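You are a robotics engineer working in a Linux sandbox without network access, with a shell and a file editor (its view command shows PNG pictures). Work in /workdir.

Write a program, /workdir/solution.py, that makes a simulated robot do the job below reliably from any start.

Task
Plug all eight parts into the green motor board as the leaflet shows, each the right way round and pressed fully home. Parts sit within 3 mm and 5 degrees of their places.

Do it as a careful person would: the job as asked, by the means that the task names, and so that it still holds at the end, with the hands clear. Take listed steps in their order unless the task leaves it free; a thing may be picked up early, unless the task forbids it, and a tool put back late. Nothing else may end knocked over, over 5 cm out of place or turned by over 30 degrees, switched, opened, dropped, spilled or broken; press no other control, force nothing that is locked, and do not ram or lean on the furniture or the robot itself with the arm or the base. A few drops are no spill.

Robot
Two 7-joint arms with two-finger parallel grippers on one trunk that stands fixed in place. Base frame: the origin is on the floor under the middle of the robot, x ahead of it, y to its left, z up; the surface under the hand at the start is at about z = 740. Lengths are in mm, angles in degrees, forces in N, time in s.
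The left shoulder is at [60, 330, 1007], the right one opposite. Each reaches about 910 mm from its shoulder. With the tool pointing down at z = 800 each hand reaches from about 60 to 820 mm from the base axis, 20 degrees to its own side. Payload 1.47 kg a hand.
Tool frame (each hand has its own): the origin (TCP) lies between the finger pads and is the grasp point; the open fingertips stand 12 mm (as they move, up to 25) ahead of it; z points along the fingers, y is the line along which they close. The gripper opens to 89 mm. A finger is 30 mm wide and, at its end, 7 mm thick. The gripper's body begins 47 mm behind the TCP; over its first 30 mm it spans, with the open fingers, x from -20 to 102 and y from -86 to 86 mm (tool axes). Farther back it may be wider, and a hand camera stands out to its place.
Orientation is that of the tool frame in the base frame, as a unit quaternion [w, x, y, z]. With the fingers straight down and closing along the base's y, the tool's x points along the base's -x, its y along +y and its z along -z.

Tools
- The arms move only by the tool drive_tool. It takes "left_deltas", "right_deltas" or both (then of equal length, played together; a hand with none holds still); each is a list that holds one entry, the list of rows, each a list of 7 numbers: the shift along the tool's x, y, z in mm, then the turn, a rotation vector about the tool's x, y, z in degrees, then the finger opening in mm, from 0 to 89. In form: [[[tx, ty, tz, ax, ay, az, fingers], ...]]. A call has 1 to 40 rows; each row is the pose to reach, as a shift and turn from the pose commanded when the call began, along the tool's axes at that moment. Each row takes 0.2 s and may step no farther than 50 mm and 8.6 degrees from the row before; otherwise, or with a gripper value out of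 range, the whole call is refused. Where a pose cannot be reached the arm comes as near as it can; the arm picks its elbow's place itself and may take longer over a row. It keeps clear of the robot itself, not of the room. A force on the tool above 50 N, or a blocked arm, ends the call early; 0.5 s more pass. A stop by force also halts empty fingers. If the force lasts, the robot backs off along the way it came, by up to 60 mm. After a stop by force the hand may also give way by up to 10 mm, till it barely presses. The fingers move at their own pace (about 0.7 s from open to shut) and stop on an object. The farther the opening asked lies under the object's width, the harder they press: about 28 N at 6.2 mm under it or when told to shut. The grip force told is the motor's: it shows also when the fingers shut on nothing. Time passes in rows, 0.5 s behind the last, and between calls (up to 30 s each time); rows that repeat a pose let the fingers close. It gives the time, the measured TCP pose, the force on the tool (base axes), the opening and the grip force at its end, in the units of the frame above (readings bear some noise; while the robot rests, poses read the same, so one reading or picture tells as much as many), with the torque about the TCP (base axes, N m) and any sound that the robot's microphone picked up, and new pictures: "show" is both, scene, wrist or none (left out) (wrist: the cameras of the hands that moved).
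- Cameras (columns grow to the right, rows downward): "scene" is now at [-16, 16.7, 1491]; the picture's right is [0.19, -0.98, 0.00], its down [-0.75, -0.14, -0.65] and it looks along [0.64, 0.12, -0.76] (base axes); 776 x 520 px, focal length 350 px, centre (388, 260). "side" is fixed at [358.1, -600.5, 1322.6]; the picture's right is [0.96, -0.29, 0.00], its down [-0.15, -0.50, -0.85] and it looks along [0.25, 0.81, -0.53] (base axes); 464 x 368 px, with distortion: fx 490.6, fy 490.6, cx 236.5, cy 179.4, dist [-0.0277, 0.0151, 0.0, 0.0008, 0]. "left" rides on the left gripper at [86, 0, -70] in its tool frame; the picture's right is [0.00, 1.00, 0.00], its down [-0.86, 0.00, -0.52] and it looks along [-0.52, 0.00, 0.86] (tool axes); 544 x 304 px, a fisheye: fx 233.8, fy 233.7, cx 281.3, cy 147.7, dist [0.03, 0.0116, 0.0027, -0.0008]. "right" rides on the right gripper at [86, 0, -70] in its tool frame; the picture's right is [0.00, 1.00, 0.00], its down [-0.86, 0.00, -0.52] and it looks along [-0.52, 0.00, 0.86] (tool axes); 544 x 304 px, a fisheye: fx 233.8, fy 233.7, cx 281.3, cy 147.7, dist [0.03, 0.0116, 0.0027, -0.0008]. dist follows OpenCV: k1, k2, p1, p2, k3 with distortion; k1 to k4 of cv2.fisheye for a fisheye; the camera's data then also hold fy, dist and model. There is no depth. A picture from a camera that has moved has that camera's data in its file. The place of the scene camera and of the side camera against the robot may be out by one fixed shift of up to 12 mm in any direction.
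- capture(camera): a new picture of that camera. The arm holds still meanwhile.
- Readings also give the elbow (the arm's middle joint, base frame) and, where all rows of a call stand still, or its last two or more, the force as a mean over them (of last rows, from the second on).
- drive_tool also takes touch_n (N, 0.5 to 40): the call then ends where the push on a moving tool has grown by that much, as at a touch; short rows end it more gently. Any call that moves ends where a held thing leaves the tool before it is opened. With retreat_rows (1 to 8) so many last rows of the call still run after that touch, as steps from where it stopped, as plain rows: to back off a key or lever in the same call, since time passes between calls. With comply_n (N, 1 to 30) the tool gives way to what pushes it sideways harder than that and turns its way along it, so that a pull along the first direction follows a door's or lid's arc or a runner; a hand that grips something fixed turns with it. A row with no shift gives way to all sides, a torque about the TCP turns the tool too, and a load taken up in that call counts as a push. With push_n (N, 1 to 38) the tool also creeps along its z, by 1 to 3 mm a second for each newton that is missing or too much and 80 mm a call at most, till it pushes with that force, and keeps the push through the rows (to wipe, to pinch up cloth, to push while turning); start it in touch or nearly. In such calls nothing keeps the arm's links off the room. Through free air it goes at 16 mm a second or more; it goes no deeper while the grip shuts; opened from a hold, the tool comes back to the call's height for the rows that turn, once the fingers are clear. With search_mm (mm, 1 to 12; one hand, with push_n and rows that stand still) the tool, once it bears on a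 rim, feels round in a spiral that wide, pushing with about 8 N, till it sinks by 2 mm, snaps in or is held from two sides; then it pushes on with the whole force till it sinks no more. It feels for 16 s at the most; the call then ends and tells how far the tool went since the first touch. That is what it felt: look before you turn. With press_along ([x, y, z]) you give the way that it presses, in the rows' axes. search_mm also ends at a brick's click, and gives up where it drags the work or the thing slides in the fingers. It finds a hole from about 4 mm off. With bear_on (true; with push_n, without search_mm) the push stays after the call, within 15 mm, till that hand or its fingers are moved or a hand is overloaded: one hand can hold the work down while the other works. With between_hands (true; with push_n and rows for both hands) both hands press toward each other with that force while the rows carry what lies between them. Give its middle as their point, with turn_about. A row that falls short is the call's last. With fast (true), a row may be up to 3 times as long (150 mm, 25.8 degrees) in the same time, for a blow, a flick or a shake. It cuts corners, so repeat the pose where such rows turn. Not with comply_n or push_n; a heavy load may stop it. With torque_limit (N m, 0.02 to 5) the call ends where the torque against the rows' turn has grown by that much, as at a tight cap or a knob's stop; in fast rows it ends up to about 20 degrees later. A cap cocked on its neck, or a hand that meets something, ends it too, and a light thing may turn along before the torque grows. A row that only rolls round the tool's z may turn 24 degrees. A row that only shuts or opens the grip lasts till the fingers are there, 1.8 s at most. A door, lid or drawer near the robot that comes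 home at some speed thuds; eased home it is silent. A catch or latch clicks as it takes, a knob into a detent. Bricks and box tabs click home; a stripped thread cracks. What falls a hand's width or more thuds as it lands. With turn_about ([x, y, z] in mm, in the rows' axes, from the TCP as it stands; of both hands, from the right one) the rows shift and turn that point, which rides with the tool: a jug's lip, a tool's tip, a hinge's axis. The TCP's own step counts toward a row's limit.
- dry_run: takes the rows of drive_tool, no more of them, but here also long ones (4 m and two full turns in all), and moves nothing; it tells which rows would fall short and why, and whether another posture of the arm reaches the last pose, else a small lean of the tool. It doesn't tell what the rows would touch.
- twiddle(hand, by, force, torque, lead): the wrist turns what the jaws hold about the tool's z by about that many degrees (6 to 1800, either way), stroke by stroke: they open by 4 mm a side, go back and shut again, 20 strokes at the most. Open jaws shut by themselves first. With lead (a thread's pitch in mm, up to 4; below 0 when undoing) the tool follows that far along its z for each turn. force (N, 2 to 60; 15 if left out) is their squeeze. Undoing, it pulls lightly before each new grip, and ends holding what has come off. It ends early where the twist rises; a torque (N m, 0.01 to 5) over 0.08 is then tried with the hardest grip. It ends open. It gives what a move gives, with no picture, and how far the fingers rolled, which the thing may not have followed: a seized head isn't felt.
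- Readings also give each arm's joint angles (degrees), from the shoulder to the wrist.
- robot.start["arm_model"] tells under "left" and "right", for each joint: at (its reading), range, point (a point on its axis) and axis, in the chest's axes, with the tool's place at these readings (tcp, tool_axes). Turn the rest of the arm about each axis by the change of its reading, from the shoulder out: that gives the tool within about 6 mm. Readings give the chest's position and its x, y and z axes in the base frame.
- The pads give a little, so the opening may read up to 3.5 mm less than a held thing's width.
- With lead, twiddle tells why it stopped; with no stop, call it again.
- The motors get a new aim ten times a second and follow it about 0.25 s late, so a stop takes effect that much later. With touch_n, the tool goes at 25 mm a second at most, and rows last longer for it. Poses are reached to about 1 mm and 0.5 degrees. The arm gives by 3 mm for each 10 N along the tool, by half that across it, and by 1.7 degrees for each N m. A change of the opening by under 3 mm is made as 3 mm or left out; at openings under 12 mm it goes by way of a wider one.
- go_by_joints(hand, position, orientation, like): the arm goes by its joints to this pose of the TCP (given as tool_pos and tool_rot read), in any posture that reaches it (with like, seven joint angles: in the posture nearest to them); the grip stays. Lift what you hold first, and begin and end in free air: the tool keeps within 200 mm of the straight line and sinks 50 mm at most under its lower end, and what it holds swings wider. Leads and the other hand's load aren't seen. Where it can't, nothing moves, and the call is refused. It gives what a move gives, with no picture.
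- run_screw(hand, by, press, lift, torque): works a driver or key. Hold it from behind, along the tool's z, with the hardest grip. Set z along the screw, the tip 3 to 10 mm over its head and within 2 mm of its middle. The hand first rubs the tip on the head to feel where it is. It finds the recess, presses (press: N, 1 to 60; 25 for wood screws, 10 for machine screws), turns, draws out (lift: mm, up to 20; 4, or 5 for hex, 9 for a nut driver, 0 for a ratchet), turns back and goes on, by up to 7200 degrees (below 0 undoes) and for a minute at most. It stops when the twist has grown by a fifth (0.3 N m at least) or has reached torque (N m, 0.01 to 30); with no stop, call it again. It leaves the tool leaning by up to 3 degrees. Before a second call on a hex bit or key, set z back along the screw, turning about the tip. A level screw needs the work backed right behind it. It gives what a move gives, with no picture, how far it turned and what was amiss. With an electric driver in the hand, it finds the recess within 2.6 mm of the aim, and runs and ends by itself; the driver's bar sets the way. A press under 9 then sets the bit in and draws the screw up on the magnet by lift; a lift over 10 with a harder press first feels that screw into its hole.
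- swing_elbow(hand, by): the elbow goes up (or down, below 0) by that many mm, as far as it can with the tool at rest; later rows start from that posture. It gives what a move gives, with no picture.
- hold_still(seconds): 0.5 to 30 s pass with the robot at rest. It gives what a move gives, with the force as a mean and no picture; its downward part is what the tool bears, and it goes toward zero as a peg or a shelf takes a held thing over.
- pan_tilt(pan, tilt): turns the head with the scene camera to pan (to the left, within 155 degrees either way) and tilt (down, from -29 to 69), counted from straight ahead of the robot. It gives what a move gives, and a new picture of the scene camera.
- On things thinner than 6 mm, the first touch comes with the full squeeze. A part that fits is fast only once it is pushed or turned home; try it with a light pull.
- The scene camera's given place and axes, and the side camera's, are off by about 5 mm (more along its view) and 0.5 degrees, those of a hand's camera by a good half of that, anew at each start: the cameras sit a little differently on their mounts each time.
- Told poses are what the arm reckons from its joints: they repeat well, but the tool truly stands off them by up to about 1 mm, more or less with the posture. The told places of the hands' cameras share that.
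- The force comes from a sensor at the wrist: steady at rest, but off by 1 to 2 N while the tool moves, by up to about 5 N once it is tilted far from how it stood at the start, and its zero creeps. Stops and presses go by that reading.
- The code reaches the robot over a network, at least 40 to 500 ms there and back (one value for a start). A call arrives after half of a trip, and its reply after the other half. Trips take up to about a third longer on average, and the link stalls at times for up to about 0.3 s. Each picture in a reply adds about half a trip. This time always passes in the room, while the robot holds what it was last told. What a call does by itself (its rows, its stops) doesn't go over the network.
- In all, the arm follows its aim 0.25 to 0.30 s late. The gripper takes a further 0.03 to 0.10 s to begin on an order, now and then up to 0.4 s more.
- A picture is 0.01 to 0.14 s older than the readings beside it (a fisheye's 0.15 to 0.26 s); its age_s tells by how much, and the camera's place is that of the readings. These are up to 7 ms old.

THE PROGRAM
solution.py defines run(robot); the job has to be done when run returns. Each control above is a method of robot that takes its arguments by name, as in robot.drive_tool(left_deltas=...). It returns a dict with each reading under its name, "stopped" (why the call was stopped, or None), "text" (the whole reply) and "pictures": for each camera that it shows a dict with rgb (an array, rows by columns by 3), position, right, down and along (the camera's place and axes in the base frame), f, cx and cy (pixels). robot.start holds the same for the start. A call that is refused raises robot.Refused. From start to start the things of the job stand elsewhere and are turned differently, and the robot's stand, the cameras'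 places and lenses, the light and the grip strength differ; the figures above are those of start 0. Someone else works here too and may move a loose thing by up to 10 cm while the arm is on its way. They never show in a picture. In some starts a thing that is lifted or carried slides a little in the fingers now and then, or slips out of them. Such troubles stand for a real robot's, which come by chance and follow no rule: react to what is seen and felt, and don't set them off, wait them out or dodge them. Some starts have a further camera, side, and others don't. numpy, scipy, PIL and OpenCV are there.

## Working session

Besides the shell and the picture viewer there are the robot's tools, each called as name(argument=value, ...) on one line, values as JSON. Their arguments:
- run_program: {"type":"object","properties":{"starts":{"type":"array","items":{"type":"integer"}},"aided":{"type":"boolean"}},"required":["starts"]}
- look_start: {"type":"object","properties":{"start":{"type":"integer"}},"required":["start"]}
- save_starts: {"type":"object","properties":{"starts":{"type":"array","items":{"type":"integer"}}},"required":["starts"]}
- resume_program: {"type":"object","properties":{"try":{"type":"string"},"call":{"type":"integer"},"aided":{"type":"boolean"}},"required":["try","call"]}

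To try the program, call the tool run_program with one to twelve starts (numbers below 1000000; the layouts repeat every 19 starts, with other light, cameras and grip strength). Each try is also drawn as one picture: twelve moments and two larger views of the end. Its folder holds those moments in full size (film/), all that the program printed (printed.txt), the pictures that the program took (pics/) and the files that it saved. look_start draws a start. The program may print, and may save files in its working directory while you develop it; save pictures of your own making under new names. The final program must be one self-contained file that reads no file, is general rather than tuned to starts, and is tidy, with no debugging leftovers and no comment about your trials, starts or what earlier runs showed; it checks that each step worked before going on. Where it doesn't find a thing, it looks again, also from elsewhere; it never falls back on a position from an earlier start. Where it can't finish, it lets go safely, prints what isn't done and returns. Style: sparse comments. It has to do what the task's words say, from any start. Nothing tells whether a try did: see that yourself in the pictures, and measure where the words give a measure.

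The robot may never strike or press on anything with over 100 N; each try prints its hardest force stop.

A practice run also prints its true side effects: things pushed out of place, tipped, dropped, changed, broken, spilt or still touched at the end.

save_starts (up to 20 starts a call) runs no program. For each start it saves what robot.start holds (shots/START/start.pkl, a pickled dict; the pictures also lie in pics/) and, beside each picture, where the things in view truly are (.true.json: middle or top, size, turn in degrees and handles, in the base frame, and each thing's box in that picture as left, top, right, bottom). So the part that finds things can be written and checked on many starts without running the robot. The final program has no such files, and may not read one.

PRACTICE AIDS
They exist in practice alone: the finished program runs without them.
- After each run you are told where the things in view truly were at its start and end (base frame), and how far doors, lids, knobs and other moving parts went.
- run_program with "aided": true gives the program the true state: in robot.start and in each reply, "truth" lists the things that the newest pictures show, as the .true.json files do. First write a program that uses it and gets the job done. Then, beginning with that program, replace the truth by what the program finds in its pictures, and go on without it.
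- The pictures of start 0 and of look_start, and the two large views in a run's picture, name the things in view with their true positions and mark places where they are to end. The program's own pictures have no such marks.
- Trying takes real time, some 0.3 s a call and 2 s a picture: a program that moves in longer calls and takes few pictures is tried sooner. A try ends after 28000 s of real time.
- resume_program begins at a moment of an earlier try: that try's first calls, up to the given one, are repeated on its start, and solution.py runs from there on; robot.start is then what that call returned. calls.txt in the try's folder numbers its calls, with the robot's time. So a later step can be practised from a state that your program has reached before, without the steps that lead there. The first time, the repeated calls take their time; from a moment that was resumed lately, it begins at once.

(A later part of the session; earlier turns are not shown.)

```bash
cd /workdir && sed -n 1,520p solution.py
```

```text
"""Plugs the eight parts into the motor board in the leaflet's order.

Lengths are in mm and angles in degrees; poses are 4 x 4 matrices.
"""
import collections
import functools
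import itertools
import operator

import cv2
import numpy as np
from scipy.spatial import ConvexHull
from scipy.spatial.transform import Rotation

X, Y, Z = np.eye(3)
inv = np.linalg.inv
first = operator.itemgetter(0)


class Trouble(Exception):
    """A step didn't work."""


# ---------------------------------------------------------------- geometry

def pose(p=(0, 0, 0), R=None):
    T = np.eye(4)
    T[:3, 3] = p
    if R is not None:
        T[:3, :3] = R
    return T


def shift(x=0., y=0., z=0.):
    return pose((x, y, z))


def turn(axis, degrees):
    return pose(R=cv2.Rodrigues(np.radians(degrees) * np.asarray(axis, float))[0])


def step(d):
    """The pose for a shift d[:3] and a rotation vector d[3:]."""
    return pose(d[:3], cv2.Rodrigues(np.radians(d[3:6]))[0])


def unstep(T):
    return np.r_[T[:3, 3], Rotation.from_matrix(T[:3, :3]).as_rotvec(degrees=True)]


def apply(T, points):
    return np.asarray(points, float) @ T[:3, :3].T + T[:3, 3]


def norm(v):
    return np.linalg.norm(v, axis=-1)


def unit(v):
    return v / (norm(v)[..., None] + 1e-12)


def wrap(a):
    return (a + 180) % 360 - 180


def heading(v):
    return np.degrees(np.arctan2(v[1], v[0]))


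def angle(a, b):
    return np.degrees(np.arccos(np.clip(unit(a) @ unit(b), -1, 1)))


def gap(A, B):
    """Distance and angle between two poses."""
    d = unstep(inv(A) @ B)
    return norm(d[:3]), norm(d[3:])


def close(A, B, distance, degrees=np.inf):
    far, turned = gap(A, B)
    return far < distance and turned < degrees


def blend(A, B, t):
    return A @ step(t * unstep(inv(A) @ B))


def raised(T, dz):
    return shift(z=dz) @ T


def aim(p, azimuth, lean=0.):
    """A tool pose with its camera side toward azimuth, and raised by lean."""
    return pose(p) @ turn(Z, azimuth) @ turn(Y, -lean) @ turn(X, 180)


# ---------------------------------------------------------------- solids

class Prism:
    """An upright convex block. Thin ones are drawn, but hide nothing."""

    def __init__(self, outline, z0, z1, colour, thin=False):
        self.outline, self.z0, self.z1 = np.array(outline, float), z0, z1
        self.colour, self.thin = colour, thin
        along = unit(np.roll(self.outline, -1, 0) - self.outline)
        sides = np.c_[along[:, 1], -along[:, 0], np.zeros(len(along))]
        self.normals = np.r_[sides, [Z, -Z]]
        self.offsets = np.r_[(sides[:, :2] * self.outline).sum(1), z1, -z0]
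        self.corners = np.array([[x, y, z] for z in (z0, z1) for x, y in self.outline])
        self.lo, self.hi = self.corners.min(0), self.corners.max(0)

    def moved(self, x, y, z):
        return Prism(self.outline + (x, y), self.z0 + z, self.z1 + z, self.colour, self.thin)

    def outside(self, points):
        """How far points lie outside (below 0: inside)."""
        return (points @ self.normals.T - self.offsets).max(-1)

    def hides(self, points, eye, margin):
        ray = eye - points
        rate = ray @ self.normals.T
        room = self.offsets + margin - points @ self.normals.T
        t = room / np.where(np.abs(rate) < 1e-9, 1e-9, rate)
        enter = np.where(rate < -1e-9, t, 0).max(1)
        leave = np.where(rate >= -1e-9, t, 1).min(1)
        return np.maximum(enter, 0) < np.minimum(leave, 1)

    def edges(self):
        """Ends, the two faces' normals, and each face's width across the edge."""
        n, high = len(self.outline), self.z1 - self.z0
        for i in range(n):
            a, b, side = self.outline[i], self.outline[(i + 1) % n], self.normals[i]
            across = np.ptp(self.outline @ side[:2])
            yield np.r_[a, self.z1], np.r_[b, self.z1], side, Z, high, across
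            yield np.r_[a, self.z0], np.r_[b, self.z0], side, -Z, high, across
            yield (np.r_[a, self.z0], np.r_[a, self.z1], side, self.normals[(i - 1) % n],
                   norm(b - a), norm(a - self.outline[i - 1]))


def cloud(prisms, pitch):
    """Points over the prisms' faces and edges."""
    points = []
    for p in prisms:
        axes = [np.linspace(a, b, int(np.ceil((b - a) / pitch)) + 1) for a, b in zip(p.lo, p.hi)]
        grid = np.stack(np.meshgrid(*axes), -1).reshape(-1, 3)
        depth = -p.outside(grid)
        points += [p.corners, grid[(depth > -1e-6) & (depth < pitch * .7)]]
    return np.concatenate(points)


def box(x, y, w, d, z0, z1, colour='black', thin=False):
    return Prism([(x + i * w / 2, y + j * d / 2) for i, j in ((-1, -1), (1, -1), (1, 1), (-1, 1))],
                 z0, z1, colour, thin)


def drum(x, y, r, z0, z1, colour='black', thin=False):
    a = np.arange(20) * np.pi / 10
    return Prism(np.c_[x + r * np.cos(a), y + r * np.sin(a)], z0, z1, colour, thin)


def hidden(prisms, points, eye, margin):
    out = np.zeros(len(points), bool)
    for p in prisms:
        if not p.thin:
            out |= p.hides(points, eye, margin)
    return out


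class Shape:
    """Prisms, sampled along their edges."""

    def __init__(self, prisms, pitch=1.):
        self.prisms = prisms
        rows = []
        for p in prisms:
            for a, b, n1, n2, w1, w2 in p.edges():
                length = norm(b - a)
                inset = .8 if len(p.outline) == 4 or a[2] != b[2] else .3
                if length > 2 * inset + .3:
                    n = max(1, round((length - 2 * inset) / pitch))
                    for t in inset + (np.arange(n) + .5) / n * (length - 2 * inset):
                        rows.append(np.r_[a + unit(b - a) * t, unit(b - a), n1, n2, w1, w2])
        rows = np.array(rows)
        self.at, self.along, self.n1, self.n2 = (rows[:, i:i + 3] for i in (0, 3, 6, 9))
        self.w1, self.w2 = rows[:, 12], rows[:, 13]

    def outline(self, eye):
        """Edge samples seen from eye, and how wide (in radians) the narrower face beside them looks."""
        ray = eye - self.at
        c1, c2 = (unit(ray) * self.n1).sum(1), (unit(ray) * self.n2).sum(1)
        rim = c1 * c2 < 0
        crease = (c1 > 0) & (c2 > 0) & ((self.n1 * self.n2).sum(1) < .5)
        width = np.where(rim, np.inf, np.minimum(c1 * self.w1, c2 * self.w2) / norm(ray))
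        i = np.flatnonzero(rim | crease)
        i = i[~hidden(self.prisms, self.at[i], eye, -.05)]
        return i, width[i]


# ---------------------------------------------------------------- the things

TABLE = 740.
HEADER, PIN = 8.4, 6.


def resting_poses(prisms, centre, order):
    """The ways a part can lie on the level z = 0, with its centre over the origin."""
    planes = ConvexHull(np.concatenate([p.corners for p in prisms])).equations
    found, poses = [], []
    for *n, offset in sorted(planes.tolist(), key=lambda e: e[2]):
        n = np.array(n)
        high = -offset - n @ centre
        twin = (np.r_[norm(n[:2]), 0, n[2]], n, n * (-1, -1, 1))[order]
        topples = (planes @ np.r_[centre + high * n, 1]).max() > 1e-6
        if not topples and all(min(angle(n, m), angle(twin, m)) > 15 for m in found):
            found += [n, twin]
            poses.append(shift(z=high) @ turn(unit(np.cross(n, -Z) + 1e-9 * X), angle(n, -Z)) @ pose(-centre))
    return poses


class Kind:
    """A kind of part; its frame lies at the middle of its foot, turned as on the board.

    handles: (prism, closing axis, merit)
    order: its symmetry about z (0 if round)
    seat: the foot's height over the board when home
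    travel: how far it goes in, of which lead goes freely
    split: the height at which two hands share it
    thrust: the push that a grip passes on without slipping
    crown: where the fingertips press it, open by straddle
    """

    def __init__(self, name, prisms, handles, order=2, seat=HEADER - PIN, travel=PIN, split=13., lead=0.,
                 thrust=26., crown=None, straddle=0.):
        self.name, self.prisms, self.order, self.thrust = name, prisms, order, thrust
        self.seat, self.travel, self.split, self.lead, self.straddle = seat, travel, split, lead, straddle
        self.handles = [(prisms[h] if isinstance(h, int) else h, axis, merit) for h, axis, merit in handles]
        self.spins = [turn(Z, a) for a in range(0, 360, (20, 360, 180)[order])]
        self.colours = list(dict.fromkeys(p.colour for p in prisms))
        self.shape = Shape([p for p in prisms if not p.thin])
        self.crown = np.array(crown or (0, 0, max(p.z1 for p in prisms)), float)
        self.middle = np.average([(p.lo + p.hi) / 2 for p in prisms], 0, [(p.hi - p.lo).prod() for p in prisms])
        self.rests = resting_poses(prisms, self.middle, order)
        self.cloud = cloud(prisms, 1.5)
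        self.radius = norm(self.cloud - self.middle).max()


def pins(x, y, w, d, high=PIN):
    return [box(k * x, k * y, w, d, 0, high, 'pin', True) for k in (-1, 1)]


CPU = Kind('processor module', [
    box(0, 0, 47.8, 23.8, 8.5, 10, 'blue'), box(-18.5, 0, 12.8, 11.9, 10, 20.4, 'grey'),
    box(6, 0, 20, 15, 10, 12.4, 'grey'), *pins(0, 10.2, 39, .7, 8.5)],
    [(0, Y, 0), (0, X, -.2), (1, Y, 0), (1, X, 0)], 1, split=12.5, crown=(3, 0, 9), straddle=19.)
DRIVER = Kind('motor driver', [
    box(0, 0, 19.9, 29.9, 8.5, 10, 'purple'), box(0, -4, 12.9, 13.9, 10, 22.3, 'grey'),
    drum(0, 10, 4, 10, 17, 'yellow'), *pins(8.2, 0, .7, 18.5, 8.5)],
    [(1, X, 0), (0, X, -.5), (0, Y, -.5)], 1, split=13.5, crown=(0, -2, 22.3))
RELAY = Kind('relay', [
    box(0, 0, 21.6, 17.6, 7.6, 29.3, 'orange'), box(0, 0, 22, 18, 6, 7.6, 'pin'),
    box(0, 0, 21.6, 17.6, 5.9, 6, 'orange', True), *pins(7, 0, .7, 11)], [(0, X, 0), (0, Y, 0)], split=18.)
FUSE = Kind('fuse', [
    box(0, 0, 4.8, 18.4, 6, 19, 'red'), box(0, 0, 5.6, 18.8, 19, 20.5, 'red'),
    box(0, -4.6, .8, 5.2, 0, 6, 'pin'), box(0, 4.6, .8, 5.2, 0, 6, 'pin')],
    [(box(0, 0, 4.8, 18.4, 6, 20.5), Y, 0), (box(0, 0, 4.8, 18.4, 6, 20.5), X, -.9),
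     (box(0, 0, .8, 14, 0, 20.5), Z, -1)], split=12.8, crown=(0, 0, 19.3))
PLUG = Kind('terminal plug', [
    box(0, 0, 14.8, 21.8, 6.1, 20.5, 'green'), box(0, 0, 2.6, 18, 20.4, 20.5, 'grey', True), *pins(4, 0, .7, 16)],
    [(0, X, 0), (0, Y, 0)], split=12.8)
KNOB = Kind('speed knob', [drum(0, 0, 9.1, 0, 16), drum(0, 0, 6.8, 16, 16.6, 'grey')],
            [(box(0, 0, 4, 18, 0, 16), Y, 0)], 0, seat=8.4, travel=10., split=7.5, lead=10., thrust=17.)


class Socket:
    """A part's place on the board, with the size of its printed outline and what takes the part."""

    def __init__(self, kind, x, y, outline, fittings):
        self.kind, self.outline, self.pose = kind, outline, shift(x, y, kind.seat)
        self.fittings = [p.moved(x, y, 0) for p in fittings]
        self.part = [p.moved(x, y, kind.seat) for p in kind.prisms if not p.thin]


def headers(x, y, w, d):
    return [box(k * x, k * y, w, d, 0, HEADER) for k in (-1, 1)]


# In the leaflet's order.
SOCKETS = [Socket(CPU, -46, -24, (51.6, 27.6), headers(0, 10.2, 42.4, 4.05)),
           *(Socket(DRIVER, x, 25, (23.6, 33.6), headers(8.2, 0, 4.05, 22.1)) for x in (-58, -16, 26)),
           Socket(RELAY, 42, -24, (25.6, 21.6), headers(7, 0, 4.05, 14.5)),
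           Socket(FUSE, 73, -24, (9.6, 22.6), [box(0, 0, 4.05, 17.1, 0, HEADER)]),
           Socket(PLUG, 66, 25, (18.6, 25.6), headers(4, 0, 4.05, 19.6)),
           Socket(KNOB, 6, -24, (21.6, 21.6), [box(0, 0, 12, 12, 0, 8), drum(0, 0, 3, 8, 18.4, 'grey')])]


def printed_lines():
    rows = []
    for socket, k in itertools.product(SOCKETS, (-.5, .5)):
        (x, y), (w, d) = socket.pose[:2, 3], socket.outline
        rows += [(x + k * w, y + t, 0, *Y) for t in np.arange(2 - d / 2, d / 2 - 1.9, 1.5)]
        rows += [(x + t, y + k * d, 0, *X) for t in np.arange(2 - w / 2, w / 2 - 1.9, 1.5)]
    return np.hsplit(np.array(rows), 2)


def tip_reach(opening):
    """How far the fingertips stand ahead of the TCP."""
    return np.sqrt(55 ** 2 - ((opening - 17) / 2) ** 2) - 29.3


def fingers(opening, short=.8):
    t, w = tip_reach(opening), opening / 2
    return [p for k in (-1, 1) for p in (
        box(0, k * (w + 3.5), 30, 7, t - 40, t - short), box(0, k * (w + 9.5), 17, 5, t - 40, t - 5),
        box(0, k * (w + 12), 30, 22, t - 75, t - 38))]


PALM = box(0, 0, 42, 110, -90, -47)
HAND = [box(0, 0, 46, 150, -100, -47), box(62, 0, 90, 60, -110, -47), drum(0, 0, 50, -200, -90)]
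HAND_CLOUD = cloud(HAND, 12)


def in_sight(view, points, others=(), margin=.6):
    """Which of these points (base frame) neither the gripper nor the (prisms, pose) pairs hide."""
    eye, ok = view.eye[:3, 3], view.shows(view.pixels(points))
    for prisms, T in [(fingers(view.opening) + [PALM], view.tool), *others]:
        back = inv(T)
        ok[ok] = ~hidden(prisms, apply(back, points[ok]), apply(back, eye), margin)
    return ok


# ---------------------------------------------------------------- pictures

CAMERA = pose((86, 0, -70), [[0, -.8562, -.5166], [1, 0, 0], [0, -.5166, .8562]])


class Camera:
    """A hand camera's correction: mount shift and turn, focal scale (%), centre shift."""
    USUAL = np.array([0, 0, 0, 0, -.1, 0, .2, -.7, -.2])
    SPREAD = np.array([4, 4, 6, .1, .1, .15, .05, .2, .2])

    def __init__(self, error=USUAL):
        self.white = np.array([1.02, 1.03, .95])
        self.correct(error)

    def correct(self, error):
        self.error, self.mount = error, CAMERA @ step(error[:6])


# hue range, then saturation range, with the table's colour taken as grey
COLOURS = {'red': (-7, 10, .52, 1), 'orange': (11, 32, .47, 1), 'yellow': (36, 62, .5, 1),
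           'green': (95, 140, .28, .64), 'board': (131, 165, .28, 1), 'blue': (205, 242, .22, 1),
           'purple': (250, 328, .1, 1), 'foam': (-26, 20, .24, .54), 'wood': (15, 50, .24, .7),
           'grey': (0, 360, 0, .2)}


class View:
    """A hand camera's picture, with the tool's pose and opening when it was taken."""

    def __init__(self, picture, tool, opening, camera):
        self.data, self.tool, self.opening, self.camera = picture, tool, opening, camera
        self.rgb = np.ascontiguousarray(picture['rgb'])
        self.soft = cv2.GaussianBlur(self.rgb.astype(np.float32), (0, 0), .6)
        self.far = self.eye[2, 3] > TABLE + 215

    @property
    def eye(self):
        return self.tool @ self.camera.mount

    def masks(self):
        hue, sat, value = cv2.split(cv2.cvtColor((self.soft / self.camera.white).astype(np.float32), cv2.COLOR_RGB2HSV))
        value /= np.median(value[(sat < .15) & (value > 50)])
        masks = {name: ((hue - a) % 360 <= b - a) & (sat >= s0) & (sat <= s1) & (value > .2)
                 for name, (a, b, s0, s1) in COLOURS.items()}
        masks['black'] = (value < .62) & (sat < .35) & ~masks['board'] & ~masks['green'] | (value < .22)
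        masks['board'] &= (hue > 135) | (value < .6)
        masks['grey'] &= (value > .3) & ~masks['purple']
        masks['foam'] &= ((value > .4) | (sat > .35)) & ~masks['orange']
        masks['black'] &= ~masks['foam'] & ~(masks['purple'] & (sat > .2))
        detail = norm(self.soft - cv2.GaussianBlur(self.soft, (0, 0), 1.6)) / norm(self.soft + 20)
        gold = self.soft[..., 1] / self.camera.white[1] > 1.08 * self.soft[..., 2] / self.camera.white[2]
        bodies = cv2.morphologyEx(np.uint8(masks['orange'] | masks['green']), cv2.MORPH_OPEN, np.ones((7, 7)))
        halo = cv2.dilate(bodies, np.ones((3, 3))) > 0
        masks['pin'] = gold & (cv2.blur(detail, (3, 3)) > .015) & (hue < 65) & ~halo
        return masks

    def clear(self):
        """Where the picture shows more than the gripper and the lens's rim."""
        rows, columns = np.indices(self.rgb.shape[:2])
        blind = np.uint8(~self.shows(np.dstack([columns, rows]), 1))
        self.paint(blind, fingers(self.opening), self.tool, 1)
        blind[round(self.pixels(apply(self.tool, (17, 0, tip_reach(self.opening) - 36)))[1]):] = 1
        return cv2.dilate(blind, np.ones((5, 5))) == 0

    def bearings(self):
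        return self.rays(np.dstack(np.indices(self.rgb.shape[:2])[::-1]))

    def on_level(self, z):
        """Where each pixel's ray meets that level."""
        eye = self.eye[:3, 3]
        return eye + self.bearings * ((z - eye[2]) / np.minimum(self.bearings[..., 2:], -1e-3))

    def paint(self, canvas, prisms, T, ink, corner=(0, 0)):
        """Draws the prisms from far to near; ink may be a dict by colour."""
        back = inv(self.eye) @ T
        eye = inv(back)[:3, 3]
        for p in sorted(prisms, key=lambda p: -abs((p.z0 + p.z1) / 2 - eye[2])):
            uv = self.project(apply(back, p.corners)) - corner
            cv2.fillConvexPoly(canvas, cv2.convexHull(np.int32(uv * 16 + .5)),
                               ink[p.colour] if isinstance(ink, dict) else ink, cv2.LINE_8, 4)

    def lens(self, error=None):
        e, d = self.camera.error if error is None else error, self.data
        return np.array([d['f'], d['fy']]) * (1 + e[6] / 100), np.array([d['cx'], d['cy']]) + e[7:9]

    def bend(self, t):
        k, s = self.data['dist'], t * t
        return t * (1 + s * (k[0] + s * (k[1] + s * (k[2] + s * k[3]))))

    def project(self, p, error=None):
        """Pixels of points given in the camera's frame."""
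        f, centre = self.lens(error)
        r = np.hypot(p[..., 0], p[..., 1]) + 1e-9
        return centre + f * p[..., :2] * (self.bend(np.arctan2(r, p[..., 2])) / r)[..., None]

    def pixels(self, points):
        return self.project(apply(inv(self.eye), points))

    def rays(self, pixels):
        f, centre = self.lens()
        m = (np.asarray(pixels, float) - centre) / f
        t = r = norm(m)
        for _ in range(6):
            t = t - (self.bend(t) - r) / 1.1
        d = np.concatenate([unit(m) * np.sin(t)[..., None], np.cos(t)[..., None]], -1)
        return d @ self.eye[:3, :3].T

    def shows(self, uv, border=5):
        h, w = self.rgb.shape[:2]
        return ((uv[..., 1] > border) & (uv[..., 1] < h - 1 - border) & (uv[..., 0] < w - 1 - border)
                & (norm(uv - self.lens()[1]) < 262 - border))


def sample(image, uv, how=cv2.INTER_LINEAR):
    uv = uv.astype(np.float32)
    return cv2.remap(image, uv[..., 0], uv[..., 1], how, borderMode=cv2.BORDER_REPLICATE)


def find_marks(view, T, at, along, span, lines=False):
    """Searches across modelled edges (or bright lines) of a thing at T in the camera's frame.

    Gives the points found, their pixels, the normals there and their contrast.
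    """
    uv = view.project(apply(T, at))
    tangent = unit(view.project(apply(T, at + .2 * along)) - uv)
    normal = np.c_[-tangent[:, 1], tangent[:, 0]]
    if not len(at):
        return at, uv, normal, np.zeros(0)
    reach = 7 if lines else 2
    s = np.arange(-round(span * 3) - reach - 1, round(span * 3) + reach + 2) / 3
    grid = uv[:, None] + normal[:, None] * s[:, None]
    profile = sum(sample(view.soft, grid + tangent[:, None] * k, cv2.INTER_CUBIC) for k in (-1, 0, 1)) / 3
    before, here, after = profile[:, :-2 * reach], profile[:, reach:-reach], profile[:, 2 * reach:]
    if lines:
        response = (here - (before + after) / 2)[..., ::2].mean(2)
        strength = np.minimum(here - before, here - after)[..., ::2].mean(2)
        strength = np.where(strength > .55 * response, strength, 0)
    else:
        response = strength = norm(after - before)
    s = s[reach + 1:-reach - 1]
    left, mid, right = response[:, :-2], response[:, 1:-1], response[:, 2:]
    peaks = np.where((mid >= left) & (mid > right), strength[:, 1:-1], 0)
    j = (np.maximum(peaks, 0) ** .5 * np.exp(-(s / span) ** 2)).argmax(1)
    i = np.arange(len(j))
    offset = s[j] + np.clip((left - right)[i, j] / np.minimum((left - 2 * mid + right)[i, j], -1e-6), -1, 1) / 6
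    return at, uv + normal * offset[:, None], normal, peaks[i, j] * view.shows(uv)


def settle(x, spread, misses, scale, start=None, noise=.3):
    """One robust Gauss-Newton step; x is held toward start by spread."""
    r = misses(x)
    J = np.stack([(misses(x + 1e-3 * e) - r) * 1e3 for e in np.eye(len(x))], 1)
    prior, pull = np.diag(np.asarray(spread, float) ** -2), x - (0 if start is None else start)
    d = np.zeros(len(x))
    for _ in range(6):
        w = 1 / (1 + ((r + J @ d) / scale) ** 2) ** 2 / noise ** 2
        H = J.T @ (J * w[:, None]) + prior
        d = -np.linalg.solve(H, J.T @ (w * r) + prior @ pull)
    return x + d


def miss(view, T, marks, error=None):
    at, uv, normal = marks[:3]
    return ((view.project(apply(T, at), error) - uv) * normal).sum(1)


def strong(marks, least):
    return tuple(m[marks[3] > least] for m in marks)


# ---------------------------------------------------------------- fitting models to pictures

LINE_AT, LINE_ALONG = printed_lines()


def edge_marks(shape, view, T, span, others=(), margin=.6):
    i, width = shape.outline(apply(inv(T), view.eye[:3, 3]))
    i = i[width * view.data['f'] > 3.5]
    i = i[in_sight(view, apply(T, shape.at[i]), others, margin)]
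    return find_marks(view, inv(view.eye) @ T, shape.at[i], shape.along[i], span)


def line_marks(view, T, span, others):
    i = in_sight(view, apply(T, LINE_AT), others)
    return find_marks(view, inv(view.eye) @ T, LINE_AT[i], LINE_ALONG[i], span, lines=True)
```

```bash
cd /workdir && cat src/50_arm.py; cat runs/045_start155/printed.txt; sed -n 480,525p runs/045_start155/calls.txt | cut -c1-220; cat dev/mk.sh
```

```text
class Arm:
    """An arm with its hand camera; held is the part between its fingers, posed in the tool's frame."""

    def __init__(self, robot, side, scene):
        self.robot, self.side, self.scene = robot, side, scene
        self.sign = 1 if side == 'left' else -1
        self.camera, self.chain = Camera(), Chain(robot.start, side)
        self.home = aim((370, self.sign * 470, 940), 0)
        self.grip, self.held, self.width = 89., None, 0.
        self.read(robot.start)
        self.tare = self.force

    def read(self, reply):
        w, x, y, z = reply[self.side + '_tool_rot']
        self.tool = pose(reply[self.side + '_tool_pos'], Rotation.from_quat([x, y, z, w]).as_matrix())
        self.force = np.array(reply[self.side + '_wrist_force'])
        self.opening = reply[self.side + '_gripper_width']
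        self.joints = np.array(reply[self.side + '_joint angles'])
        self.reply = reply
        self.scene.snapped |= 'snap' in str(reply.get('heard'))
        if self.held and self.opening < max(self.width - 4, 2):
            kind, self.held = self.held.kind, None
            self.scene.hint = self.tool[:3, 3].copy()
            raise Trouble(f'the {kind.name} slipped out')

    def distance(self, point):
        return norm((point - self.chain.shoulder)[:2])

    def outward(self, point):
        return heading(point - self.chain.shoulder)

    def leaning(self, point, lean, azimuth):
        """A tool pose at point whose fingers lean outward."""
        return pose(point) @ turn(turn(Z, self.outward(point))[:3, 1], -lean) @ aim((0, 0, 0), azimuth)

    def crosses(self, point, spare):
        """Whether the point lies too near the other arm."""
        return self.sign * point[1] < (.2 * spare - .8) * point[0]

    def reaches(self, T, spare=1.):
        hand = apply(T, HAND_CLOUD)
        return (hand[:, 2].min() > CRUISE - 12 + 8 * spare and self.scene.clear(hand, 20 * spare)
                and not self.crosses(T[:3, 3], spare) and self.chain.solve(T, spare) is not None)

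    def enters(self, T, spare=1.):
        return self.reaches(T, spare) and self.reaches(T @ shift(z=-40), spare)

    def follow(self, path, grip=None, pace=25., rest=0, **how):
        """Goes through the poses at pace mm a row; tells whether it got there without a stop."""
        self.grip = self.grip if grip is None else float(np.clip(grip, 0, 89))
        poses = []
        for A, B in zip([self.tool, *path], path):
            far, turned = gap(A, B)
            n = int(max(far / pace, turned / 7.5)) + 1
            poses += [blend(A, B, (k + 1) / n) for k in range(n)]
        poses += poses[-1:] * rest
        while poses:
            rows = list(itertools.takewhile(lambda d: norm(d[3:]) < 170,
                                            (unstep(inv(self.tool) @ T) for T in poses[:40])))
            poses = poses[len(rows):]
            self.read(self.robot.drive_tool(
                **{self.side + '_deltas': [[[*map(float, d), self.grip] for d in rows]]}, **how))
            if self.reply['stopped'] or poses and not close(poses[0], self.tool, pace + 9, 8.5):
                return False
        return close(path[-1], self.tool, 3.5, 2.5)

    def move(self, goal, **how):
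        if not self.follow([goal], **how) and (self.reply['stopped'] or not self.follow([goal], **how)):
            raise Trouble(f'the {self.side} hand was held up')

    def feel(self, goal, pace=2.):
        """Goes from free air toward goal until it touches something; gives how far it stayed short."""
        self.tare = self.force
        self.follow([goal], pace=pace, touch_n=3.)
        return gap(self.tool, goal)[0] if self.reply['stopped'] else None

    def bear(self, newtons, floor=-np.inf):
        """Brings the downward push to newtons in small steps, unless the hand sinks to floor or slides aside."""
        inward, start = unit((self.chain.shoulder - self.tool[:3, 3]) * (1, 1, 0)), self.tool
        for _ in range(35):
            force = self.force - self.tare
            slides = newtons > force[2] and norm((self.tool - start)[:2, 3]) > 6
            if abs(newtons - force[2]) < 1.5 or self.tool[2, 3] < floor or slides:
                break
            down = np.clip(.7 * (newtons - force[2]), -8, 4 if force[2] < 20 else 2.5)
            self.follow([pose((.28 * inward - Z) * down + .4 * force * (1, 1, 0)) @ self.tool], pace=1.5)
            note('  bear', down, self.tool[:3, 3], self.force - self.tare)
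            if self.reply['stopped']:
                break

    def unload(self):
        if (self.force - self.tare)[2] > 3:
            self.bear(1)

    def open(self, opening):
        self.held = None
        self.follow([self.tool], grip=opening, rest=2)

    def look(self):
        self.follow([self.tool], rest=1, show='wrist')
        return View(self.reply['pictures'][self.side], self.tool, self.opening, self.camera)

    def jump(self, goal):
        x, y, z, w = Rotation.from_matrix(goal[:3, :3]).as_quat()
        like = self.chain.solve(goal, .4)
        self.read(self.robot.go_by_joints(hand=self.side, position=goal[:3, 3].tolist(), orientation=[w, x, y, z],
                                          **({} if like is None else {'like': like.tolist()})))

    def lifted(self, T):
        """T, raised so far that the hand and its load pass over everything."""
        points = [p.corners for p in fingers(self.opening) + fingers(self.width if self.held else self.grip) + HAND]
        if self.held:
            points.append(apply(self.held.pose, self.held.kind.cloud))
        return raised(T, max(0, CRUISE - apply(T, np.concatenate(points))[:, 2].min()))

    def route(self, goal):
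        """A low way to goal that keeps off the leaflet and turns the wrist the way its range allows."""
        target = self.chain.solve(goal, .4)
        if target is None:
            raise Trouble(f'a pose is out of the {self.side} hand\'s reach')
        spins = [to_station(self.chain.forward(q)[0])[5] for q in np.linspace(self.joints, target, 16)]
        a, b = to_station(self.tool), to_station(goal)
        b[5] += 360 * round((a[5] + wrap(np.diff(spins)).sum() - b[5]) / 360)
        aside = np.r_[450, (a[1:3] + b[1:3]) / 2]
        for stations in ([a, b], [a, np.r_[aside, a[3:]], np.r_[aside, b[3:]], b]):
            path = []
            for s, t in zip(stations, stations[1:]):
                n = int(max(norm(t[:3] - s[:3]) / 29, norm(t[3:] - s[3:]) / 7)) + 1
                path += [self.lifted(from_station(u)) for u in np.linspace(s, t, n + 1)[1:]]
            if all(self.scene.clear(apply(T, HAND_CLOUD), 8) for T in path):
                break
        return path

    def travel(self, goal, grip=None):
        """Goes up, across, and to goal or as near over it as is safe."""
        if self.lifted(self.tool)[2, 3] > self.tool[2, 3] + 2:
            self.move(self.lifted(self.tool), pace=12)
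        self.grip = self.grip if grip is None else grip
        path = self.route(goal)
        if not self.follow(path, pace=35) and (gap(self.tool, path[-1])[0] > 15 or not self.follow(path[-1:])):
            self.move(raised(self.tool, max(0, TABLE + 160 - self.tool[2, 3])))
            self.jump(raised(goal, max(0, TABLE + 160 - goal[2, 3])))
            self.move(path[-1])

    def park(self):
        if gap(self.tool, self.home)[0] > 10:
            self.travel(self.home)
            if np.abs(self.joints - self.chain.solve(self.home)).max() > 20:
                self.jump(self.home)

    def watch(self, point, azimuth, lean=0., distance=145.):
        """A picture of point, with the camera turned by azimuth from the outward way; None if out of reach."""
        outward = self.outward(point)
        T = aim((0, 0, 0), outward + azimuth, lean)
        T = pose(point - apply(T @ CAMERA, (0, 0, distance))) @ T
        for back in (0, 20, 40, 65, 90):
            goal = self.lifted(pose(turn(Z, outward)[:3, 0] * -back) @ T)
            if self.reaches(goal):
                self.travel(goal, None if self.held else 89)
                return self.look()
        return None

    def views(self, point, distance=145.):
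        """Pictures of point from three sides, beginning with the side where the camera is."""
        way = -1 if wrap(heading(self.tool[:, 0]) - self.outward(point)) > 0 else 1
        views = []
        for azimuth, lean in ((-75, 0), (0, 20), (75, 0), (125, 0), (-125, 0)):
            if len(views) < 3:
                views += filter(None, [self.watch(point, way * azimuth, lean, distance)])
        return views
1: the processor module is home.
2: the motor driver is home.
3: the motor driver is home.
4: the motor driver is home.
5: the relay is home.
6: the fuse is home.
Trying again: the terminal plug slipped out.
7: the terminal plug is home.
Trying again: the left hand was held up.
Trying again: the left hand was held up.
Trying again: the left hand was held up.
8: the speed knob is home.
All eight parts are home.
480 989.1 s drive_tool
481 991.0 s drive_tool
482 992.3 s drive_tool
483 993.8 s drive_tool
484 995.3 s drive_tool
485 998.7 s drive_tool
486 1000.0 s drive_tool
487 1003.1 s drive_tool
488 1004.4 s drive_tool
489 1005.7 s drive_tool
490 1008.0 s drive_tool
491 1009.0 s drive_tool
492 1012.2 s drive_tool
493 1013.3 s drive_tool
494 1016.5 s drive_tool
495 1017.6 s drive_tool
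496 1027.6 s drive_tool
497 1028.5 s drive_tool
498 1029.4 s drive_tool
499 1030.6 s drive_tool
500 1031.7 s drive_tool
501 1038.2 s drive_tool
502 1039.1 s drive_tool
503 1039.9 s drive_tool
504 1041.2 s drive_tool
505 1042.3 s drive_tool
506 1048.4 s drive_tool
507 1049.3 s drive_tool
508 1050.2 s drive_tool
509 1051.5 s drive_tool
510 1052.5 s drive_tool
511 1059.0 s drive_tool
512 1059.9 s drive_tool
513 1064.2 s go_by_joints
514 1065.7 s drive_tool
515 1066.8 s drive_tool
516 1070.0 s drive_tool
517 1071.0 s drive_tool
518 1074.5 s drive_tool
519 1075.6 s drive_tool
520 1085.1 s drive_tool
521 1086.3 s drive_tool
522 1087.6 s drive_tool
523 1090.1 s drive_tool
524 1091.2 s drive_tool
525 1093.1 s drive_tool
#!/bin/bash
# debug build: sources + hooks
cd /workdir; cat src/*.py dev/debug.py "$@" > solution.py; python3 -m py_compile solution.py
```

```bash
cd /workdir && ls src dev && cat dev/debug.py && cat src/9*.py | head -220
```

```text
dev:
b17.pkl
base.py
bb2.py
bundle_board.py
cal.py
cals.pkl
cam.py
ctx.py
debug.py
e1.py
e10.py
e11.py
e2.py
e3.py
e4.py
e5.py
e6.py
e7.py
e8.py
e9.py
ends.py
far.py
final.py
fit_board.py
fit_parts.py
flip.py
flip2.py
fp.npy
kin.py
lib.py
mk.sh
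mont.py
posture.py
reg.py
regm.py
release.py
scene0.pkl
scene13.pkl
scene14.pkl
scene15.pkl
scene16.pkl
scene6.pkl
scene7.pkl
scene8.pkl
shapefit.py
show.py
slips.py
sub.py
t.py
t2.py
t3.py
t4.py
t5.py
trace.py
x_base.py
x_knob.py
x_last.py
x_press.py
x_rough.py
x_slip.py
x_wig.py

src:
00_head.py
10_solid.py
15_models.py
20_view.py
30_track.py
32_calibrate.py
35_search.py
40_scene.py
45_reach.py
50_arm.py
55_grips.py
60_job.py


import pickle, time, traceback
np.set_printoptions(precision=1, suppress=True, linewidth=200)
_LOG, _job, _notes = [], [], open('notes.txt', 'w')
_print = print
def _fmt(a):
    if isinstance(a, (float, np.floating)): return '%.2f' % a
    if isinstance(a, (tuple, list)): return '(' + ' '.join(map(_fmt, a)) + ')'
    return str(a)
def note(*args):
    _notes.write('%3d %3d ' % (_calls[0], len(_LOG)) + ' '.join(map(_fmt, args)) + '\n'); _notes.flush()
    if args[0] in ('seat', 'press') and not args[2]: _print(*map(_fmt, args))
def print(*args):
    note('>>>', *args)
    if 'is home' not in str(args[0]): _print(*args)
_calls = [0]
_read = Arm.read
def read(self, reply):
    if reply is not self.robot.start: _calls[0] += 1
    if reply.get('stopped') and 'as much as was asked' not in reply['stopped']: note('STOP', reply['stopped'][:160])
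    for line in reply['text'].split('\n'):
        if 'sound' in line or 'heard' in line: note('SOUND', line[:150])
    _read(self, reply)
Arm.read = read
_look = Arm.look
def look(self):
    v = _look(self)
    sc = self.scene
    _LOG.append(dict(side=self.side, data=v.data, tool=v.tool, opening=v.opening, truth=self.reply.get('truth'), call=_calls[0],
                     held=self.held and (self.held.kind.name, self.held.pose.copy()), board=sc.board.pose, tray=sc.tray.pose,
                     filled=[SOCKETS.index(s) for s in sc.board.filled], loose=[(t.kind.name, t.pose) for t in sc.loose]))
    if self.held and self.reply.get('truth'):
        k = self.held.kind; c = apply(v.tool @ self.held.pose, (0, 0, max(p.z1 for p in k.prisms) / 2))
        t = [t for t in self.reply['truth'] if t['name'] == k.name]
        if t:
            t = min(t, key=lambda t: norm(c - t['centre']))
            note('    true-in-hand', v.tool[:3, :3].T @ (t['centre'] - c), 'tilt', t['tilt'], round(angle((v.tool @ self.held.pose)[:3, 2], Z)))
    return v
Arm.look = look
_moves = open('moves.txt', 'w')
_follow = Arm.follow
def follow(self, path, *a, **k):
    before = self.tool
    try: return _follow(self, path, *a, **k)
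    finally:
        _moves.write('%3d %s %s want %s off %s F %s q %s open %.1f | %s\n' % (
            _calls[0], self.side[0], {x: y for x, y in k.items() if x != 'press_along'}, unstep(inv(before) @ path[-1]), unstep(inv(path[-1]) @ self.tool),
            self.force, self.joints.round().astype(int), self.opening, ' '.join(self.reply['text'].split('clock')[0].split())[:300])); _moves.flush()
Arm.follow = follow
_jump = Arm.jump
def jump(self, goal):
    note('jump', self.side, goal[:3, 3], self.joints.round()); _jump(self, goal)
Arm.jump = jump
_init = Job.__init__
def init(self, robot): _init(self, robot); _job.append(self)
Job.__init__ = init
_run = run
def run(robot):
    t0 = time.process_time()
    try: _run(robot)
    except Exception: _print(traceback.format_exc()[-900:]); note(traceback.format_exc())
    j = _job[0]
    _print('filled', len(j.board.filled), 'calls', _calls[0], 'pics', len(_LOG), 'cpu', round(time.process_time() - t0))
    for e in _LOG: e['data'] = dict(e['data'], rgb=cv2.imencode('.webp', np.ascontiguousarray(e['data']['rgb']), [cv2.IMWRITE_WEBP_QUALITY, 101])[1])
    pickle.dump(dict(log=_LOG, cams={a.side: (a.camera.error, a.camera.white) for a in j.arms},
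                     leaflet=j.scene.leaflet), open('log.pkl', 'wb'))
KINDS = [CPU, DRIVER, RELAY, FUSE, PLUG, KNOB]cat: 'src/9*.py': No such file or directory
```

```bash
cd /workdir && ls runs/045_start155 runs/045_start155/pics | head -150 | tr '\n' ' '; echo; cat src/4*.py | head -260
```

```text
runs/045_start155: calls.txt film film.png pics printed.txt solution.py  runs/045_start155/pics: 000_left.json 000_left.png 000_right.json 000_right.png 000_scene.json 000_scene.png 000_side.json 000_side.png 004_left.json 004_left.png 006_left.json 006_left.png 013_right.json 013_right.png 016_right.json 016_right.png 021_left.json 021_left.png 025_right.json 025_right.png 029_right.json 029_right.png 034_left.json 034_left.png 037_left.json 037_left.png 039_left.json 039_left.png 043_left.json 043_left.png 048_left.json 048_left.png 053_left.json 053_left.png 055_left.json 055_left.png 069_left.json 069_left.png 073_left.json 073_left.png 086_left.json 086_left.png 118_left.json 118_left.png 121_left.json 121_left.png 123_left.json 123_left.png 127_right.json 127_right.png 129_right.json 129_right.png 132_right.json 132_right.png 134_right.json 134_right.png 137_right.json 137_right.png 142_right.json 142_right.png 156_left.json 156_left.png 158_left.json 158_left.png 161_left.json 161_left.png 164_left.json 164_left.png 169_left.json 169_left.png 174_left.json 174_left.png 176_left.json 176_left.png 205_left.json 205_left.png 207_left.json 207_left.png 210_left.json 210_left.png 214_right.json 214_right.png 216_right.json 216_right.png 219_right.json 219_right.png 221_right.json 221_right.png 226_right.json 226_right.png 238_left.json 238_left.png 240_left.json 240_left.png 242_left.json 242_left.png 245_left.json 245_left.png 250_left.json 250_left.png 254_left.json 254_left.png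 256_left.json 256_left.png 288_left.json 288_left.png 290_left.json 290_left.png 292_left.json 292_left.png 294_left.json 294_left.png 297_left.json 297_left.png 299_left.json 299_left.png 301_left.json 301_left.png 306_left.json 306_left.png 311_left.json 311_left.png 313_left.json 313_left.png 346_left.json 346_left.png 348_left.json 348_left.png 350_left.json 350_left.png 353_left.json 353_left.png 355_left.json 355_left.png 357_left.json 357_left.png 359_left.json 359_left.png 364_left.json 364_left.png 369_left.json 


# ---------------------------------------------------------------- the scene

class Ground:
    """Flat slabs with fittings on them; its frame lies on the top slab."""

    def __init__(self, slabs, fittings):
        self.slabs, self.fittings, self.pose = slabs, fittings, None
        self.shape = Shape(slabs, 3)

    def covers(self, point, margin=0.):
        return self.slabs[0].outside(np.r_[apply(inv(self.pose), point)[:2], self.slabs[0].z1]) <= margin

    def marks(self, view, T, span, others):
        return edge_marks(self.shape, view, T, span, [(self.fittings, T), *others])

    def fit(self, views, T, others, spans):
        spread = (4, 4, .1, .02, .02, 2) if views[0].far else (4, 4, 2, .3, .3, 2)
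        return Fit(functools.partial(self.marks, others=others), views, T, T, spread, spans, 6)

    def accept(self, fits):
        fit = max((f for f in fits if f.support > .3 and f.count > 35), key=lambda f: f.count, default=None)
        if fit:
            self.pose = fit.pose
        return bool(fit)

    def find(self, *views, others=()):
        """Searches pictures for it; from far off, it is taken to be near its last place and heading."""
        top, fits = self.slabs[-1], []
        for view in views:
            for guess, yaw in itertools.product(find_slabs(view, self.slabs), self.TURNS):
                T = guess @ turn(Z, yaw) @ shift(*-(top.lo + top.hi)[:2] / 2)
                if not view.far or self.pose is None or close(T, self.pose, 200, 180 / len(self.TURNS)):
                    fits.append(self.fit([view], T, others, (7, 7, 5, 3, 2, 1.5)))
        return self.accept(fits)

    def follow(self, views, others=()):
        """Tells whether the views show it at or near its place; None if they hardly show that place."""
        fit = self.fit(views, self.pose, others, (6, 4, 3, 2, 1.5))
        return None if fit.sought < 80 else self.accept([fit])


class Tray(Ground):
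    NAME, TURNS = 'tray', (0, 90, 180, 270)

    def __init__(self):
        super().__init__([box(0, 0, 170, 190, -12, -4, 'wood'), box(0, 7.5, 160, 165, -4, 0, 'foam')],
                         [box(0, 5, 8.5, 22.5, 0, 6)])


class Board(Ground):
    NAME, TURNS = 'board', (0, 180)

    def __init__(self):
        super().__init__([box(0, 0, 190, 130, -17.6, -11.6), box(0, 0, 169.9, 109.9, -1.6, 0, 'board')], [])
        self.fill([])

    def fill(self, sockets):
        self.filled = sockets
        self.fittings = [p for s in SOCKETS for p in s.fittings] + [p for s in sockets for p in s.part]

    def marks(self, view, T, span, others):
        if view.far and self.filled:
            return super().marks(view, T, span, others)
        lines = line_marks(view, T, span, [(self.fittings, T), *others])
        return lines if span < 2.5 else tuple(map(np.concatenate, zip(lines, super().marks(view, T, span, others))))


class Relief:
    """The heights round a point, grown by ever wider margins (sideways, upward)."""
    CELL, SIZE = .5, 440
    MARGINS, MERITS = ((.8, .5), (2, .5), (3.5, .5), (3.5, 2.5)), (-np.inf, -1, -.4, -.08, 0)

    def __init__(self, solids, centre, bias=0.):
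        self.corner = centre[:2] - self.CELL * self.SIZE / 2
        heights = np.full((self.SIZE, self.SIZE), TABLE, np.float32)
        for c in sorted((apply(T, p.corners) for prisms, T in solids for p in prisms), key=lambda c: c[:, 2].max()):
            cv2.fillConvexPoly(heights, cv2.convexHull(np.int32((c[:, :2] - self.corner) / self.CELL + .5)),
                               float(c[:, 2].max()))
        self.heights = np.array([
            cv2.dilate(heights, cv2.getStructuringElement(cv2.MORPH_ELLIPSE, (2 * round(side / self.CELL) + 1,) * 2))
            + up + bias for side, up in self.MARGINS])

    def room(self, tools, opening):
        """Merits for the room that the fingers have at tool poses that are turned alike."""
        points = finger_cloud(round(opening)) @ tools[0, :3, :3].T
        points = points[points[:, 2] + tools[:, 2, 3].min() < self.heights.max()] + tools[:, None, :3, 3]
        cells = np.clip((points[..., :2] - self.corner) / self.CELL + .5, 0, self.SIZE - 1).astype(int)
        return np.take(self.MERITS, (self.heights[:, cells[..., 1], cells[..., 0]] < points[..., 2]).all(2).sum(0))


@functools.cache
def finger_cloud(opening):
    return cloud(fingers(opening, 0), 4)


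class Scene:
    """What is known of the board, the tray, the leaflet and the loose parts.

    hint: where the part in work was last let go or seen; snapped: whether it has been heard to snap in.
    """

    def __init__(self):
        self.board, self.tray = self.grounds = Board(), Tray()
        self.leaflet, self.loose, self.hint, self.snapped = np.inf, [], None, False

    def slabs(self):
        return [(s, g.pose) for g in self.grounds for s in g.slabs]

    def solids(self, but=None):
        return [(g.fittings, g.pose) for g in self.grounds] + [t.solid for t in self.loose if t is not but]

    def level(self, point):
        return max([TABLE] + [T[2, 3] + s.z1 for s, T in self.slabs()
                              if s.outside(np.r_[apply(inv(T), point)[:2], s.z1 - .1]) < 0])

    def relief(self, centre, but=None, bias=0.):
        return Relief([([s], T) for s, T in self.slabs()] + self.solids(but), centre, bias)

    def around(self, thing):
        """The relief round a part, counted from its underside where it rests on a slab or the table."""
        bias = thing.lowest - self.level(thing.middle)
        return self.relief(thing.middle, thing, bias if bias < 3.5 else 0)

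    def evidence(self, views):
        return [Evidence(v, self.slabs(), self.solids()) for v in views]

    def find_leaflet(self, views):
        """Finds how far ahead the leaflet's foot is, from its pictures of the board."""
        points = np.concatenate([v.on_level(TABLE + 20)[cv2.erode(np.uint8(
            (v.masks['board'] | v.masks['green']) & v.clear), np.ones((4, 4))) > 0] for v in views])
        ahead = max(g.pose[0, 3] for g in self.grounds) + 100
        points = points[(norm(points - self.board.pose[:3, 3]) > 125) & (points[:, 0] > ahead)]
        self.leaflet = np.percentile(points[:, 0], .5) if len(points) > 200 else ahead + 50

    def clear(self, points, margin=20):
        """Whether the points keep off the leaflet, which leans back."""
        return (points[:, 0] - .5 * np.clip(points[:, 2] - TABLE - 20, 0, 250)).max() < self.leaflet - margin

    def sightings(self, view, kind):
        """Places where a picture from far off may show a part, the likeliest first."""
        evidence, found = self.evidence([view]), []
        for seed in evidence[0].blobs(kind, REGION):
            if self.clear(seed[None], 10):
                thing = recognise(kind, evidence, seed, self.level, ())
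                trust, point = (thing.trust, thing.middle) if thing else (0, seed)
                found.append((trust + .2 * self.tray.covers(point) - .2 * self.board.covers(point), point))
        return [point for trust, point in sorted(found, key=first, reverse=True) if trust > -.1]

    def update(self, views, centre, wanted):
        """Makes out the loose parts round centre; those of the wanted kind always anew."""
        region = drum(*centre[:2], 70, 0, 1000)
        before, self.loose = self.loose, []
        evidence = self.evidence(views)
        self.loose = [t for t in before if region.outside(t.middle) > 0
                      or t.kind is not wanted and likeness(t.kind, evidence, t.pose)[1] > .25]
        for e in evidence:
            e.account([t.solid for t in self.loose])
        for kind in dict.fromkeys(s.kind for s in SOCKETS if s not in self.board.filled):
            seeds = np.reshape([b for e in evidence for b in e.blobs(kind, region)], (-1, 3))
            while len(seeds):
                group = norm(seeds - seeds[0]) < max(14, kind.radius)
                seed, seeds = seeds[group].mean(0), seeds[~group]
                if all(t.distance(seed) > 2 for t in self.loose):
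                    thing = recognise(kind, evidence, seed, self.level, self.solids())
                    if thing and thing.trust > .3 and all(t.distance(thing.middle) > 1 for t in self.loose):
                        self.loose.append(thing)
                        for e in evidence:
                            e.account([thing.solid])

    def forget(self, kind, point, within=30):
        self.loose = [t for t in self.loose if t.kind is not kind or norm((t.middle - point)[:2]) > within]

    def parts(self, kind):
        return [t for t in self.loose if t.kind is kind]

    def closest(self, kind, point, within):
        things = [t for t in self.parts(kind) if norm((t.middle - point)[:2]) < within]
        return min(things, key=lambda t: norm(t.middle - point), default=None)

    def misfit(self, socket, views):
        """How the part in a socket stands off its home (shift and turn); None if there is no part."""
        kind, home, filled = socket.kind, self.board.pose @ socket.pose, self.board.filled
        self.forget(kind, home[:3, 3])
        self.board.fill([s for s in filled if s is not socket])
        evidence, others = self.evidence(views), self.solids()
        self.board.fill(filled)
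        results = []
        starts = [shift(z=k * kind.travel) for k in (0, .5, 1)]
        for start in starts + [starts[1] @ turn(axis, 11) for axis in (X, -X, Y, -Y)]:
            fit = fit_part(kind, views, home @ start, (1.5, 1.5, 3, 3, 3, 2), others)
            gain, share = likeness(kind, evidence, fit.pose)
            results.append((gain * (1 + fit.support), share * (.5 + fit.support), fit.pose))
        _, trust, T = max(results, key=first)
        T = pose(-kind.middle) @ inv(home) @ T @ pose(kind.middle)
        note('misfit', kind.name, unstep(T), trust)
        return unstep(T) * (1, 1, 1, 1, 1, kind.order > 0) if trust > .2 else None

    def bench(self):
        """A place before the tray which both hands reach, well inside the table's edges."""
        return np.r_[np.clip(self.tray.pose[:2, 3] + (-125, 90), (430, -30), (550, 60)), TABLE]

    def free_spots(self):
        spots = [self.bench() + (x, y, 0) for x in (-10, -50, -90) for y in range(-120, 121, 40)]
        return [p for p in spots if all(norm((t.middle - p)[:2]) > 75 for t in self.loose)
                and not any(g.covers(p, 65) for g in self.grounds)]


# ---------------------------------------------------------------- the arms

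CRUISE = TABLE + 58


class Chain:
    """An arm's kinematics."""
    EASY = np.array([0., 25, 0, 115, 0, 50, 0])
    MARGINS = np.array([12, 12, 12, 38, 12, 12, 20])

    def __init__(self, start, side):
        model = start['arm_model'][side]
        chest = pose(start['chest position'], np.transpose(start['chest axes']))
        self.at, (self.lo, self.hi) = np.array(model['at']), np.transpose(model['range'])
        self.points, self.axes = apply(chest, model['point']), unit(model['axis'] @ chest[:3, :3].T)
        self.tool = chest @ pose(model['tcp'], Rotation.from_matrix(np.transpose(model['tool_axes'])).as_matrix())
        self.shoulder = self.points[0]

    def forward(self, q):
        """The tool's pose, and each joint's point and axis."""
        T, points, axes = np.eye(4), [], []
        for p, a, d in zip(self.points, self.axes, q - self.at):
            points.append(apply(T, p))
            axes.append(T[:3, :3] @ a)
            R = cv2.Rodrigues(np.radians(d) * a)[0]
            T = T @ pose(p - R @ p, R)
        return T @ self.tool, np.array(points), np.array(axes)

    def solve(self, goal, spare=1.):
        """Joint angles with the elbow up, or None; spare scales their margins to the ends of their ranges."""
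        wrist = apply(goal, (0, 0, -247)) - self.shoulder
        if norm(wrist) > 770 - 40 * spare:
            return None
        for roll in (0,) if goal[2, 2] < -.85 else (0, 35, -35):
            q = self.EASY.copy()
            q[0], q[2] = heading(wrist) * self.axes[0, 2], roll
            T, _, axes = self.forward(q)
            q[6] = np.clip(unstep(goal @ inv(T))[3:] @ axes[6], -150, 150)
            if self.converge(q, goal, spare):
                return q
        return None

    def converge(self, q, goal, spare):
        ease = np.array([1, 1, .15, 1, .7, 1, 1])
        for _ in range(25):
            T, points, axes = self.forward(q)
            error = np.r_[(goal[:3, 3] - T[:3, 3]) / 4, unstep(goal @ inv(T))[3:]]
            if norm(error) < .2:
                return ((q > self.lo + spare * self.MARGINS).all() and (q < self.hi - spare * 20).all()
                        and points[3:, 2].min() > TABLE + 70 + spare * 20)
            J = np.c_[np.cross(axes, T[:3, 3] - points) * np.pi / 720, axes].T * ease
```

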